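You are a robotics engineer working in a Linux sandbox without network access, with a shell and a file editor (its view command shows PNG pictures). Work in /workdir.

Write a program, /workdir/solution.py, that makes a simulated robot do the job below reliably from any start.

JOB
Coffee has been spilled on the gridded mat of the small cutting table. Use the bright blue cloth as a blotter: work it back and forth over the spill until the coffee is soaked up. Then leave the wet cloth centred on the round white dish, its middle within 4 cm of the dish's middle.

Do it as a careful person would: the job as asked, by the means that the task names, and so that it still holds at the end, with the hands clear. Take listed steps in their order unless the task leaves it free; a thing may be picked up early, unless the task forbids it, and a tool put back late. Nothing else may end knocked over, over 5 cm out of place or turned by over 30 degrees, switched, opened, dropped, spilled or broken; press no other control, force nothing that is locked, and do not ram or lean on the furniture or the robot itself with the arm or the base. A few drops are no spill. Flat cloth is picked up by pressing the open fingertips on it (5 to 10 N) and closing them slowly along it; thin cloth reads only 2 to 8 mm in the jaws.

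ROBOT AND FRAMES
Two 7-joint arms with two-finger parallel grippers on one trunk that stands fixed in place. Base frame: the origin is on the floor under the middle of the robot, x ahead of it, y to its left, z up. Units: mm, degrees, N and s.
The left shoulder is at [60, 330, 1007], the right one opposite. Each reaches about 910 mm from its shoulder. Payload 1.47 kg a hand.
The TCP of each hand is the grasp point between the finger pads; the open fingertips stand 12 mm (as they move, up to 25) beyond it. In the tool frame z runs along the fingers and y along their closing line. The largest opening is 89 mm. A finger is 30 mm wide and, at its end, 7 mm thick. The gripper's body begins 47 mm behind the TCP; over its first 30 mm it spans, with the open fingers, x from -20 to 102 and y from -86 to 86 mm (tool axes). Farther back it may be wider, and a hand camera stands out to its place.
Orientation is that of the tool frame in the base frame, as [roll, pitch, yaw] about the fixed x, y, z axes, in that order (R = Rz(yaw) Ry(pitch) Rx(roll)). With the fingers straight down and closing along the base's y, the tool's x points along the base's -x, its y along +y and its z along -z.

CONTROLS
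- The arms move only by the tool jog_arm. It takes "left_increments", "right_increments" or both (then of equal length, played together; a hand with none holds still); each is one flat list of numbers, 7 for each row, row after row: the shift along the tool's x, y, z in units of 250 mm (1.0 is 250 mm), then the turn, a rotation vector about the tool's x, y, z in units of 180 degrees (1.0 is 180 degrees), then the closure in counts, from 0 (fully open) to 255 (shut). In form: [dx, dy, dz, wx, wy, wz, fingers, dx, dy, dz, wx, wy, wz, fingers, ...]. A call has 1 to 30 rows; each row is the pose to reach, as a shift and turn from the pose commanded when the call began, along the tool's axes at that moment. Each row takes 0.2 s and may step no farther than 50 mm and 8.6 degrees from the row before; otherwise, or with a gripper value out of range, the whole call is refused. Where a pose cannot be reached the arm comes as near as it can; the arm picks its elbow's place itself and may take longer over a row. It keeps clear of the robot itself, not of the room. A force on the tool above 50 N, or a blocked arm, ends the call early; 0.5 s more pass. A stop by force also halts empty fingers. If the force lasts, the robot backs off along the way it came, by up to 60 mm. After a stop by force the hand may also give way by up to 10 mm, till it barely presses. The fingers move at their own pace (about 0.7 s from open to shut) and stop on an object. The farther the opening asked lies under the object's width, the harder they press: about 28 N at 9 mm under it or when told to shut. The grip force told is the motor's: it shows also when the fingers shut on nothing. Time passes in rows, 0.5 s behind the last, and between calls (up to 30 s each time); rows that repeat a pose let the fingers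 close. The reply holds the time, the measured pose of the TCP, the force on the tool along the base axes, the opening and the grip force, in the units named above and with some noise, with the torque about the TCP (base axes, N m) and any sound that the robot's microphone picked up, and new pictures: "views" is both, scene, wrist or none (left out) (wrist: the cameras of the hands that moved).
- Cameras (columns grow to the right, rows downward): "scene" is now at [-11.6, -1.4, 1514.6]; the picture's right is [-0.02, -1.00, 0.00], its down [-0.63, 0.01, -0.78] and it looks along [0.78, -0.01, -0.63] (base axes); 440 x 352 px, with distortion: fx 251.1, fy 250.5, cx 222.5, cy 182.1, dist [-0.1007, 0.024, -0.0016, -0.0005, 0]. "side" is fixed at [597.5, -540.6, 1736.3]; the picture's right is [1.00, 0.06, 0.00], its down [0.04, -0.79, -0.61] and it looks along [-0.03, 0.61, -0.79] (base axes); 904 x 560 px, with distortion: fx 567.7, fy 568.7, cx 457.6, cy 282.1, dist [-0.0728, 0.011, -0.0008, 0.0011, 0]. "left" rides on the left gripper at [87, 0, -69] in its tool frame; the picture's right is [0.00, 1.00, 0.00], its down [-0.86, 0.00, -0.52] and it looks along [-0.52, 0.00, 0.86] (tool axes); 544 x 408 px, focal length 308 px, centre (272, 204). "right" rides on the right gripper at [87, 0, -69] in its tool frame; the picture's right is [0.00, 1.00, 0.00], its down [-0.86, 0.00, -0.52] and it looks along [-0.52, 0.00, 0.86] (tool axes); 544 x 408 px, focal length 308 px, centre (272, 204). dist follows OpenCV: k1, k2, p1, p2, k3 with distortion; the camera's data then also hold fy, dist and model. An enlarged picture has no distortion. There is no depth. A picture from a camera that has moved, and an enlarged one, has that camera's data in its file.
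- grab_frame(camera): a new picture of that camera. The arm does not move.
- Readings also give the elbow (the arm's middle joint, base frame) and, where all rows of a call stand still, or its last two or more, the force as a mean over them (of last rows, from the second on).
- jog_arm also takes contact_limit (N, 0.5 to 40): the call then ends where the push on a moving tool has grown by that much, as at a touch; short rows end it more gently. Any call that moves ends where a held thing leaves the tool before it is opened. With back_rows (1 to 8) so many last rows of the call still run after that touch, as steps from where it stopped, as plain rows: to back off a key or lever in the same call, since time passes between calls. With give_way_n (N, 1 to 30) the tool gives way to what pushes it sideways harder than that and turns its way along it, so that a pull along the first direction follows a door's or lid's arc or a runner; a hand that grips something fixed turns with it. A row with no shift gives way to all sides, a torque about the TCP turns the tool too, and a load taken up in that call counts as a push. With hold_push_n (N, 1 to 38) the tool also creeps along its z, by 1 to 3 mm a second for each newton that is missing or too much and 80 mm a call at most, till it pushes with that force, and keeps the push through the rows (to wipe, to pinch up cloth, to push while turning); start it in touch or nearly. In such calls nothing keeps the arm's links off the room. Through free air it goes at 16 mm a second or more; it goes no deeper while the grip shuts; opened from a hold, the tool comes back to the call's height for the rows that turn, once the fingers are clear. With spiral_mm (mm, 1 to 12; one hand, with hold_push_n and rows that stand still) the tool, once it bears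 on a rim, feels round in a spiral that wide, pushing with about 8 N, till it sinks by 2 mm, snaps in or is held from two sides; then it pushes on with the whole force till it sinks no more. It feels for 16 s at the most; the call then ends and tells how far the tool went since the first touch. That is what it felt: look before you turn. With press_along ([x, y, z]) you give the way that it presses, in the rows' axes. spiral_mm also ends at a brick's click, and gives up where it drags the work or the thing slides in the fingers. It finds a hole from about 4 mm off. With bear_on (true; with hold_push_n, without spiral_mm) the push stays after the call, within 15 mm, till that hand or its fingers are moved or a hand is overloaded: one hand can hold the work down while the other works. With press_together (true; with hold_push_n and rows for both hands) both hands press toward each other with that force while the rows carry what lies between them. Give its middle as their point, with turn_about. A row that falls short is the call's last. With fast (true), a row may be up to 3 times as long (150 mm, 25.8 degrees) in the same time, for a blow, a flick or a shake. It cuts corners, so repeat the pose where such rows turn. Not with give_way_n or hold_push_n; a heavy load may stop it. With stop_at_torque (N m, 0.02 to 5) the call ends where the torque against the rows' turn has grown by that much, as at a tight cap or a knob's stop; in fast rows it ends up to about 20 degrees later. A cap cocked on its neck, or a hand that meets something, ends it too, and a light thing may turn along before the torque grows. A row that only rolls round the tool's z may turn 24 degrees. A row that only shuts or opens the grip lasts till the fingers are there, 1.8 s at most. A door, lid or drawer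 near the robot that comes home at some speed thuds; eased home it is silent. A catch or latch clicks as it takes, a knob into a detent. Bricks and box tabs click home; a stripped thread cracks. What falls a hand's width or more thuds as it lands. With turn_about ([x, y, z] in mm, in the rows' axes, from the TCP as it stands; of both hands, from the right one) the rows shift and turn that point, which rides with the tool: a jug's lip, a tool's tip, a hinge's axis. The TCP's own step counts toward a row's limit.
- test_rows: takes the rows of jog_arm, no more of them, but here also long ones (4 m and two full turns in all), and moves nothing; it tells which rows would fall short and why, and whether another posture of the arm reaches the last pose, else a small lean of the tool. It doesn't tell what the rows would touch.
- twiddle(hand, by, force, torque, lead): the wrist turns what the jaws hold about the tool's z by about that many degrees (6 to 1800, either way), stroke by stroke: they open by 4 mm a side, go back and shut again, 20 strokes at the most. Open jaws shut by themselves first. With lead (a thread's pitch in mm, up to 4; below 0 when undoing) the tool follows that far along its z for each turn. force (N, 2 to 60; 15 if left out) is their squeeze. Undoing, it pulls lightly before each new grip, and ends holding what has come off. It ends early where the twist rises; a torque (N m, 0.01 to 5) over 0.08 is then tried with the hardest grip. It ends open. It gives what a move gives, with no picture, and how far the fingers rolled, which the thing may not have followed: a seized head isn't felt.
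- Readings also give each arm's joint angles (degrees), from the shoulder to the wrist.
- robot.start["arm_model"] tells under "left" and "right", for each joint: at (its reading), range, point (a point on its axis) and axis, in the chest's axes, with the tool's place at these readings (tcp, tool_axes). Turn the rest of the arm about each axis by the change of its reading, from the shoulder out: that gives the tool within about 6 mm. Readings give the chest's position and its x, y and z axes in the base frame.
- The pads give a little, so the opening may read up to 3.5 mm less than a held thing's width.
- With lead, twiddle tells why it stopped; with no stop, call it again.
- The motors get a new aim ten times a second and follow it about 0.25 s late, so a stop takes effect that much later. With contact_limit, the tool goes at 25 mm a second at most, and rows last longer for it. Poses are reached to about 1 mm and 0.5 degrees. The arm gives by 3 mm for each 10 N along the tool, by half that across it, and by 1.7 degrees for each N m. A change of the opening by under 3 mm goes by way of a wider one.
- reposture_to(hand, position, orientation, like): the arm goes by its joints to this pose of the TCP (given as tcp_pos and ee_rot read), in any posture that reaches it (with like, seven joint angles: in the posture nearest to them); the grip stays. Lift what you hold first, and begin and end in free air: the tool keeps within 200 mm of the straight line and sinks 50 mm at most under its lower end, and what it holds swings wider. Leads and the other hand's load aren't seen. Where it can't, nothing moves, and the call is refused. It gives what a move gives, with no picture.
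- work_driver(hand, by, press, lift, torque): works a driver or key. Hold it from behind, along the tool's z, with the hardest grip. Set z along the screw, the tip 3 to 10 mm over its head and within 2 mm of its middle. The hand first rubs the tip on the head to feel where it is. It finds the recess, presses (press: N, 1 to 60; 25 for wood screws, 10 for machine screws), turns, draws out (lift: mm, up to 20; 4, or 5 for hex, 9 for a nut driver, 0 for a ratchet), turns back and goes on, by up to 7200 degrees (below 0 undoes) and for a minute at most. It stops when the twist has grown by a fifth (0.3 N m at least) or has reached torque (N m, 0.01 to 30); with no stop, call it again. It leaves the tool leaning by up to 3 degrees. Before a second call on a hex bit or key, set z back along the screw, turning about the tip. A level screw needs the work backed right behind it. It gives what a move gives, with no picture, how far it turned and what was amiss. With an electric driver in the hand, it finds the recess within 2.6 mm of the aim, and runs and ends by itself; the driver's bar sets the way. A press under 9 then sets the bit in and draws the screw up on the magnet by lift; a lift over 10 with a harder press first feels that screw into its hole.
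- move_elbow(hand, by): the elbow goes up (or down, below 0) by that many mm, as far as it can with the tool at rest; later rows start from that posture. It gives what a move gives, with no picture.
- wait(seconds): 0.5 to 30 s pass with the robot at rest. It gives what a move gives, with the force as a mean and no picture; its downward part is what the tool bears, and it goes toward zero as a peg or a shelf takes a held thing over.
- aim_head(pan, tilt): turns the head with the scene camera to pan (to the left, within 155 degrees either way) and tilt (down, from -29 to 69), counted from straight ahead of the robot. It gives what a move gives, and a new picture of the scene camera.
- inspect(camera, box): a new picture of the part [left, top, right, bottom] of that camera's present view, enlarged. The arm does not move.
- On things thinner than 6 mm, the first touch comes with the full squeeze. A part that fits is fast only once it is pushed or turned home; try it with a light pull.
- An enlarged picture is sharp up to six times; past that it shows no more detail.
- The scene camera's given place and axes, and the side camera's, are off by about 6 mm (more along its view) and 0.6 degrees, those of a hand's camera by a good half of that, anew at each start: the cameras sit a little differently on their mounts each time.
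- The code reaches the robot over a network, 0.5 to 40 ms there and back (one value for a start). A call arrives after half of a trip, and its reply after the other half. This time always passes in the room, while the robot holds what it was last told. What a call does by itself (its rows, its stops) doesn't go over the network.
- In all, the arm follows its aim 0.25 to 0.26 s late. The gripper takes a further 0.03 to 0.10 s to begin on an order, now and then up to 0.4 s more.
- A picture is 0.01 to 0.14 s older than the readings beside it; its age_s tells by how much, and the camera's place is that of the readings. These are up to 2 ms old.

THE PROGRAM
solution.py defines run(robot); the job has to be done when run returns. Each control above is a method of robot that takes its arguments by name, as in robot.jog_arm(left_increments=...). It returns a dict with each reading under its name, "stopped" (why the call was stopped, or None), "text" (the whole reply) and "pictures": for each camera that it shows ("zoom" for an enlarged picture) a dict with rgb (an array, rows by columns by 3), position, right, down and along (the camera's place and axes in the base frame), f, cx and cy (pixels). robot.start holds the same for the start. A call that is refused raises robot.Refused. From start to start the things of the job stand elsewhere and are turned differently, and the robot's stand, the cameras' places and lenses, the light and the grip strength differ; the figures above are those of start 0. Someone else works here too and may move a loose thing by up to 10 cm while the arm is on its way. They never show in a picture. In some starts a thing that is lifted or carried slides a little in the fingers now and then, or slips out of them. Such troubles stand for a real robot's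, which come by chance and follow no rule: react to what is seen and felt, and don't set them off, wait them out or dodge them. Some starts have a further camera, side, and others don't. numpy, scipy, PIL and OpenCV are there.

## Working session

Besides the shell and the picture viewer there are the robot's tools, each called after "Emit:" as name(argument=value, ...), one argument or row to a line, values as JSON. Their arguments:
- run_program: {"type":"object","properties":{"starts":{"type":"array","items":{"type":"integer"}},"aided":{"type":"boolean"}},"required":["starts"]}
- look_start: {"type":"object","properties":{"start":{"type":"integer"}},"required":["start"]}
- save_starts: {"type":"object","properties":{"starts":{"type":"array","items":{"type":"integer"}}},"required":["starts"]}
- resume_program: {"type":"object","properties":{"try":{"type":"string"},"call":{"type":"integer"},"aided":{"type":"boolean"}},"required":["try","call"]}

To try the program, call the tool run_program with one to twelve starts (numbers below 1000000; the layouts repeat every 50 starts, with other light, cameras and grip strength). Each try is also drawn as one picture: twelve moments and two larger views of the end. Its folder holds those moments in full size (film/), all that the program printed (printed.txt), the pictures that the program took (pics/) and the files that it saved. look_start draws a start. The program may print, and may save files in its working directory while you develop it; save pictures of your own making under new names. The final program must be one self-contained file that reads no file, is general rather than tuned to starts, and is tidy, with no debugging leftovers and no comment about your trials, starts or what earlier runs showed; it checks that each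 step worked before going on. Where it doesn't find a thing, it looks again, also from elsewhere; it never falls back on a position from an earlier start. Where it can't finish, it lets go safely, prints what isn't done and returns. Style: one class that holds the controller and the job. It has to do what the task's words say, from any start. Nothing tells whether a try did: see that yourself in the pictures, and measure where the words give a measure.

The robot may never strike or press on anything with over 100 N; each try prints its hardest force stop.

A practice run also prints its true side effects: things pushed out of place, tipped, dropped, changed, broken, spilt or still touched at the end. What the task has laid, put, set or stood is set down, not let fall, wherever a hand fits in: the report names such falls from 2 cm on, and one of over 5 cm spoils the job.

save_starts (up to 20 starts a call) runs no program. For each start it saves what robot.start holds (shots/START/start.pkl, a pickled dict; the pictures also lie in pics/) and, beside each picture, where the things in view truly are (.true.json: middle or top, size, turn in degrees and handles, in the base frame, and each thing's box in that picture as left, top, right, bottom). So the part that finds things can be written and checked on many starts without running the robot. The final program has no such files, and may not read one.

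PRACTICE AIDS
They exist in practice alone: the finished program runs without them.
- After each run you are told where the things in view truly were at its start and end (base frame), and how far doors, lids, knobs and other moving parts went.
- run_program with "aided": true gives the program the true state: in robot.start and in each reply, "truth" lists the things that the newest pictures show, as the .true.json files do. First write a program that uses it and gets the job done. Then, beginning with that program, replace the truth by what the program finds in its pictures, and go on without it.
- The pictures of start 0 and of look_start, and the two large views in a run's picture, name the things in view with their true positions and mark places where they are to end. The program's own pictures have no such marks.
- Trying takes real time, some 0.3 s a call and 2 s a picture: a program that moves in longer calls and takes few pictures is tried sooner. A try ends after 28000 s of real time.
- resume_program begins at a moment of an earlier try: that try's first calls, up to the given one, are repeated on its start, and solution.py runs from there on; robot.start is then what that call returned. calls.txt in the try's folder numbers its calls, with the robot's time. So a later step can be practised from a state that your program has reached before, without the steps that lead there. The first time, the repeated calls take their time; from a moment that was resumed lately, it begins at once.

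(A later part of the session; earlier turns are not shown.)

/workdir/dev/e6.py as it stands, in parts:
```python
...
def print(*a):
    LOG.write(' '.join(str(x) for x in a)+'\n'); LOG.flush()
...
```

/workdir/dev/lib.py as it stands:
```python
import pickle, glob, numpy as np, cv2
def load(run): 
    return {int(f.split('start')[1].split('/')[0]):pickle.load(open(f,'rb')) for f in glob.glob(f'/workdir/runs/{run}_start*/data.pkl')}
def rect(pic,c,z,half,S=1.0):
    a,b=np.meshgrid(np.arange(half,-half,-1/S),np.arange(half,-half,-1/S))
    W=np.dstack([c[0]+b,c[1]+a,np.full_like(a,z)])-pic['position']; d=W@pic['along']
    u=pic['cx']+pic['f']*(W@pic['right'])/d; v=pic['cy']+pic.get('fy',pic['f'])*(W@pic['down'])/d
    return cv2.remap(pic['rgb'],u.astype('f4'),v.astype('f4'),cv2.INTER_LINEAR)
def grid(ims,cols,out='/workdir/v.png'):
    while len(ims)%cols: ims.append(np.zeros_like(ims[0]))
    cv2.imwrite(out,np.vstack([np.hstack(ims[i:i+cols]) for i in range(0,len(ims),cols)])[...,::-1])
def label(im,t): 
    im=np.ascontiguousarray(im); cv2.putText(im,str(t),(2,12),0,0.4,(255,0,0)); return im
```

View /workdir/v.png

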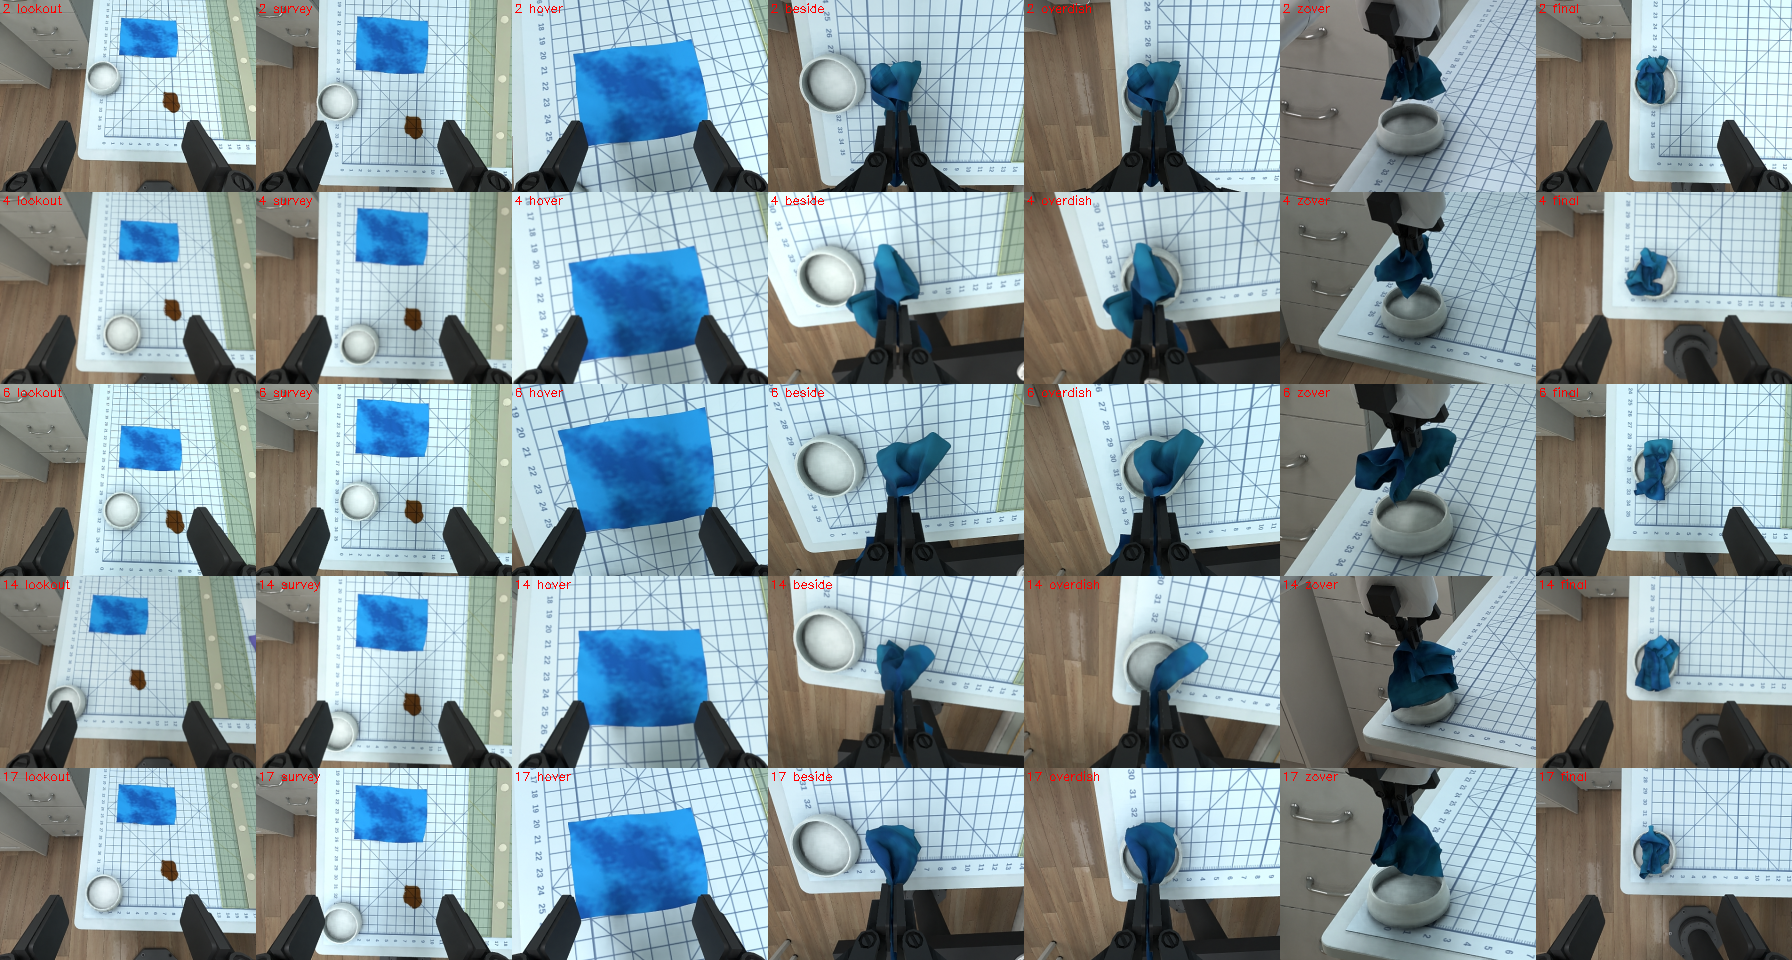

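View /workdir/v2.png

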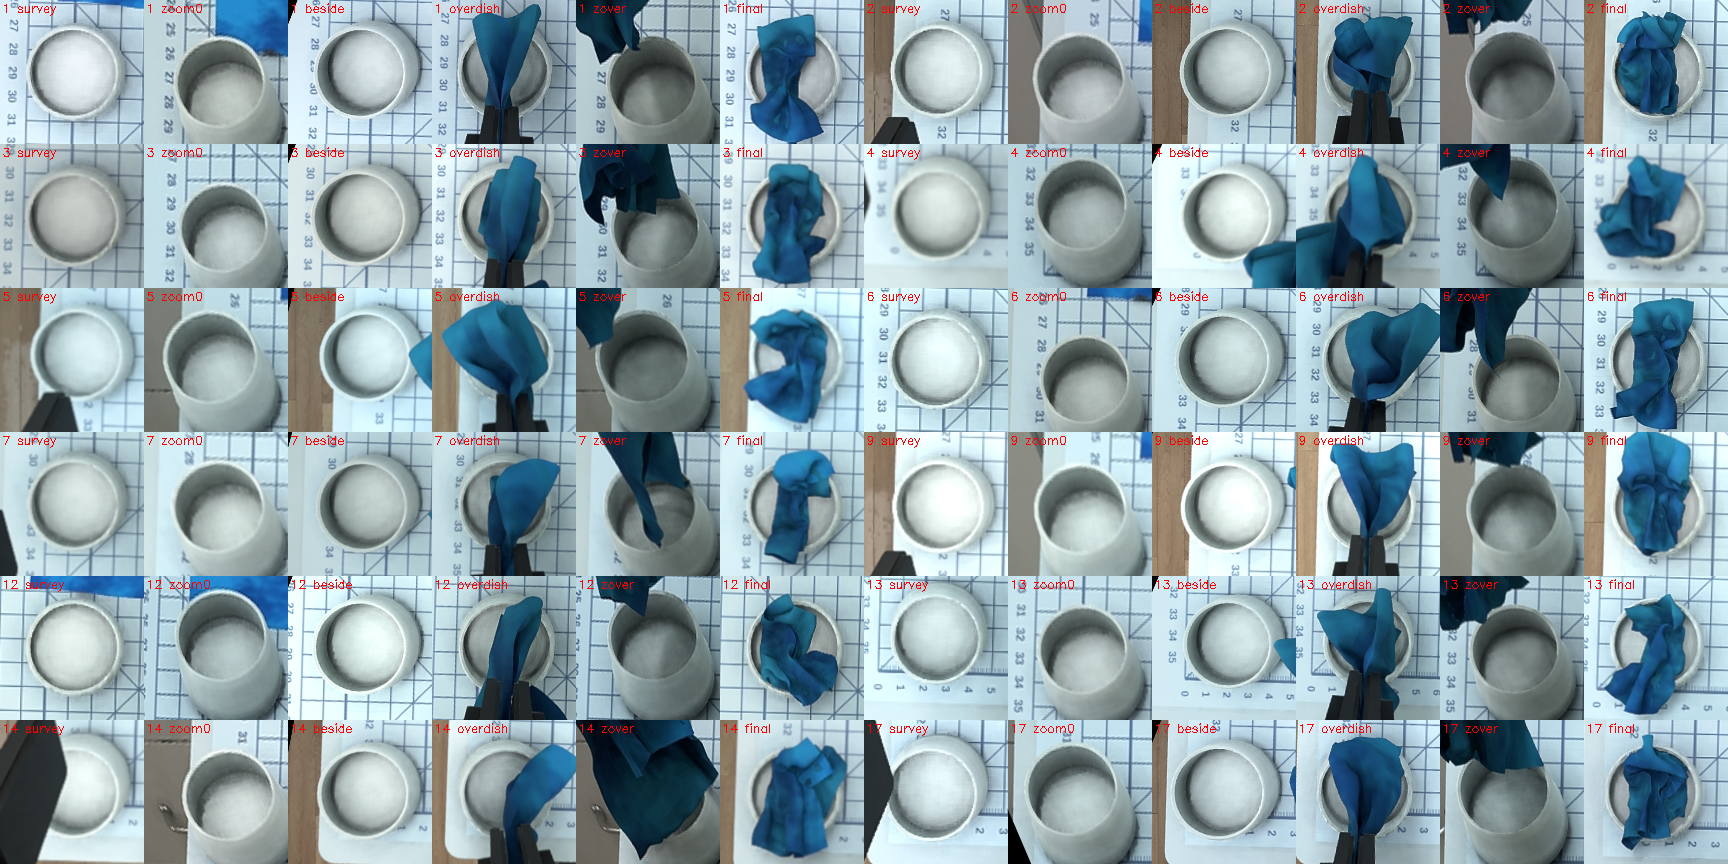

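```bash
cd /workdir; python3 - <<'E'
import sys; sys.path.insert(0,'dev')
from lib import *
D=load('008'); ims=[]
def proj(pic,P):
    W=np.array(P)-pic['position']; d=W@pic['along']
    return np.array([pic['cx']+pic['f']*(W@pic['right'])/d, pic['cy']+pic['f']*(W@pic['down'])/d])
for k in sorted(D):
    c=np.array(D[k][1]['truth']['blue batik piece']['centre']); s=c+[-226,-58,-1]
    row=[]
    for tag in ['zcheck0','zcheck1','zcheck2']:
        e=[e for e in D[k] if e['tag']==tag][0]
        im=rect(e['pic'],s,902,110,1.0).astype('f4')
        # yellowness, with grid lines removed by a closing
        im=cv2.GaussianBlur(im,(0,0),1.0)
        w=np.log((im[...,0]+im[...,1]+16)/(2*im[...,2]+16))
        w=w-np.median(w)
        ims.append(label(cv2.applyColorMap(np.clip(w*1000+50,0,255).astype('u1'),cv2.COLORMAP_JET)[...,::-1][::,::],f'{k} {tag}'))
    o=[np.round(np.array(e['truth']['blue batik piece']['centre'])-e['pose'][0]).astype(int).tolist() for e in D[k] if e['tag'] in('lifted','check2','overdish','low')]
    print(k,o)
ims=[cv2.resize(i,(180,180),interpolation=cv2.INTER_AREA) for i in ims]
grid(ims,9)
E
grep -c "stop=stopped" runs/008_start*/log.txt | tr '\n' ' '; grep -h "stop=stopped" runs/008_start*/log.txt | grep "w=8" | cut -c1-100
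```

```text
1 [[8, 1, -43], [-2, 1, -44], [-5, 0, -44], [-4, 5, -37]]
2 [[29, -8, -50], [8, -2, -49], [10, 0, -50], [10, 3, -42]]
3 [[6, 0, -46], [-4, -1, -48], [-6, -2, -48], [-6, -2, -42]]
4 [[15, -3, -60], [11, 3, -52], [6, 7, -53], [6, 8, -43]]
5 [[5, 7, -41], [2, 5, -41], [-2, 6, -41], [-3, 5, -38]]
6 [[4, -4, -39], [-1, -1, -39], [-3, 0, -40], [-1, 2, -36]]
7 [[9, -1, -62], [5, -6, -69], [2, -9, -69], [2, -2, -46]]
9 [[31, -2, -47], [10, -4, -56], [9, -3, -55], [12, 1, -40]]
12 [[4, -1, -46], [-3, -4, -50], [-4, -4, -50], [-4, 0, -39]]
13 [[8, 2, -43], [-5, 1, -42], [-8, 1, -43], [-8, 2, -38]]
14 [[23, -5, -61], [3, -2, -69], [-3, -15, -64], [-1, -4, -46]]
17 [[29, -2, -49], [7, -4, -57], [5, -2, -56], [5, -1, -39]]
runs/008_start1/log.txt:4 runs/008_start12/log.txt:4 runs/008_start13/log.txt:4 runs/008_start14/log.txt:4 runs/008_start17/log.txt:4 runs/008_start2/log.txt:4 runs/008_start3/log.txt:4 runs/008_start4/log.txt:4 runs/008_start5/log.txt:4 runs/008_start6/log.txt:4 runs/008_start7/log.txt:4 runs/008_start9/log.txt:4 [18.0] rel: p=[873.9, 207.1, 921.2] r=[179.8, -31.8, -8.1] F=[-0.9, 0.2, 1.2] w=88.8 gf=0.1 q=[9.2, 
[17.9] rel: p=[876.1, 209.9, 921.1] r=[-179.6, -32.0, -8.8] F=[-0.3, -0.6, 1.0] w=88.8 gf=0.5 q=[12.
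[18.1] rel: p=[875.0, 210.6, 921.1] r=[-179.9, -32.0, -8.4] F=[-0.8, 0.0, -0.6] w=88.6 gf=0.0 q=[17.
[18.5] rel: p=[910.8, 260.1, 922.0] r=[179.8, -40.1, -4.3] F=[0.1, 0.1, -0.5] w=88.7 gf=1.1 q=[10.7,
[18.8] rel: p=[893.9, 166.4, 922.0] r=[179.9, -40.1, -11.1] F=[-1.1, 0.3, 0.2] w=88.7 gf=0.1 q=[13.0
[18.9] rel: p=[894.3, 165.3, 922.0] r=[179.7, -39.9, -11.0] F=[0.2, 0.6, 0.1] w=89.0 gf=0.6 q=[9.2, 
[18.2] rel: p=[874.6, 211.0, 921.1] r=[-179.6, -32.0, -8.4] F=[0.4, -0.9, 0.5] w=88.7 gf=0.1 q=[10.2
[16.6] rel: p=[874.0, 160.8, 922.0] r=[179.9, -36.2, -11.6] F=[-0.7, 0.3, 0.7] w=88.8 gf=0.2 q=[16.5
[16.3] rel: p=[824.0, 210.7, 919.6] r=[-179.9, -20.1, -9.1] F=[-0.3, -0.9, 1.9] w=88.9 gf=0.4 q=[13.
[17.8] rel: p=[824.1, 160.0, 919.8] r=[-179.8, -21.9, -12.7] F=[0.1, 0.2, 0.5] w=88.8 gf=0.1 q=[10.8
[16.4] rel: p=[874.9, 260.5, 921.3] r=[179.9, -31.8, -5.0] F=[-1.3, 0.5, 0.6] w=88.7 gf=0.2 q=[10.0,
[18.5] rel: p=[894.7, 166.0, 922.1] r=[180.0, -39.9, -11.0] F=[-0.3, 0.8, 1.1] w=88.8 gf=0.1 q=[8.0,
```

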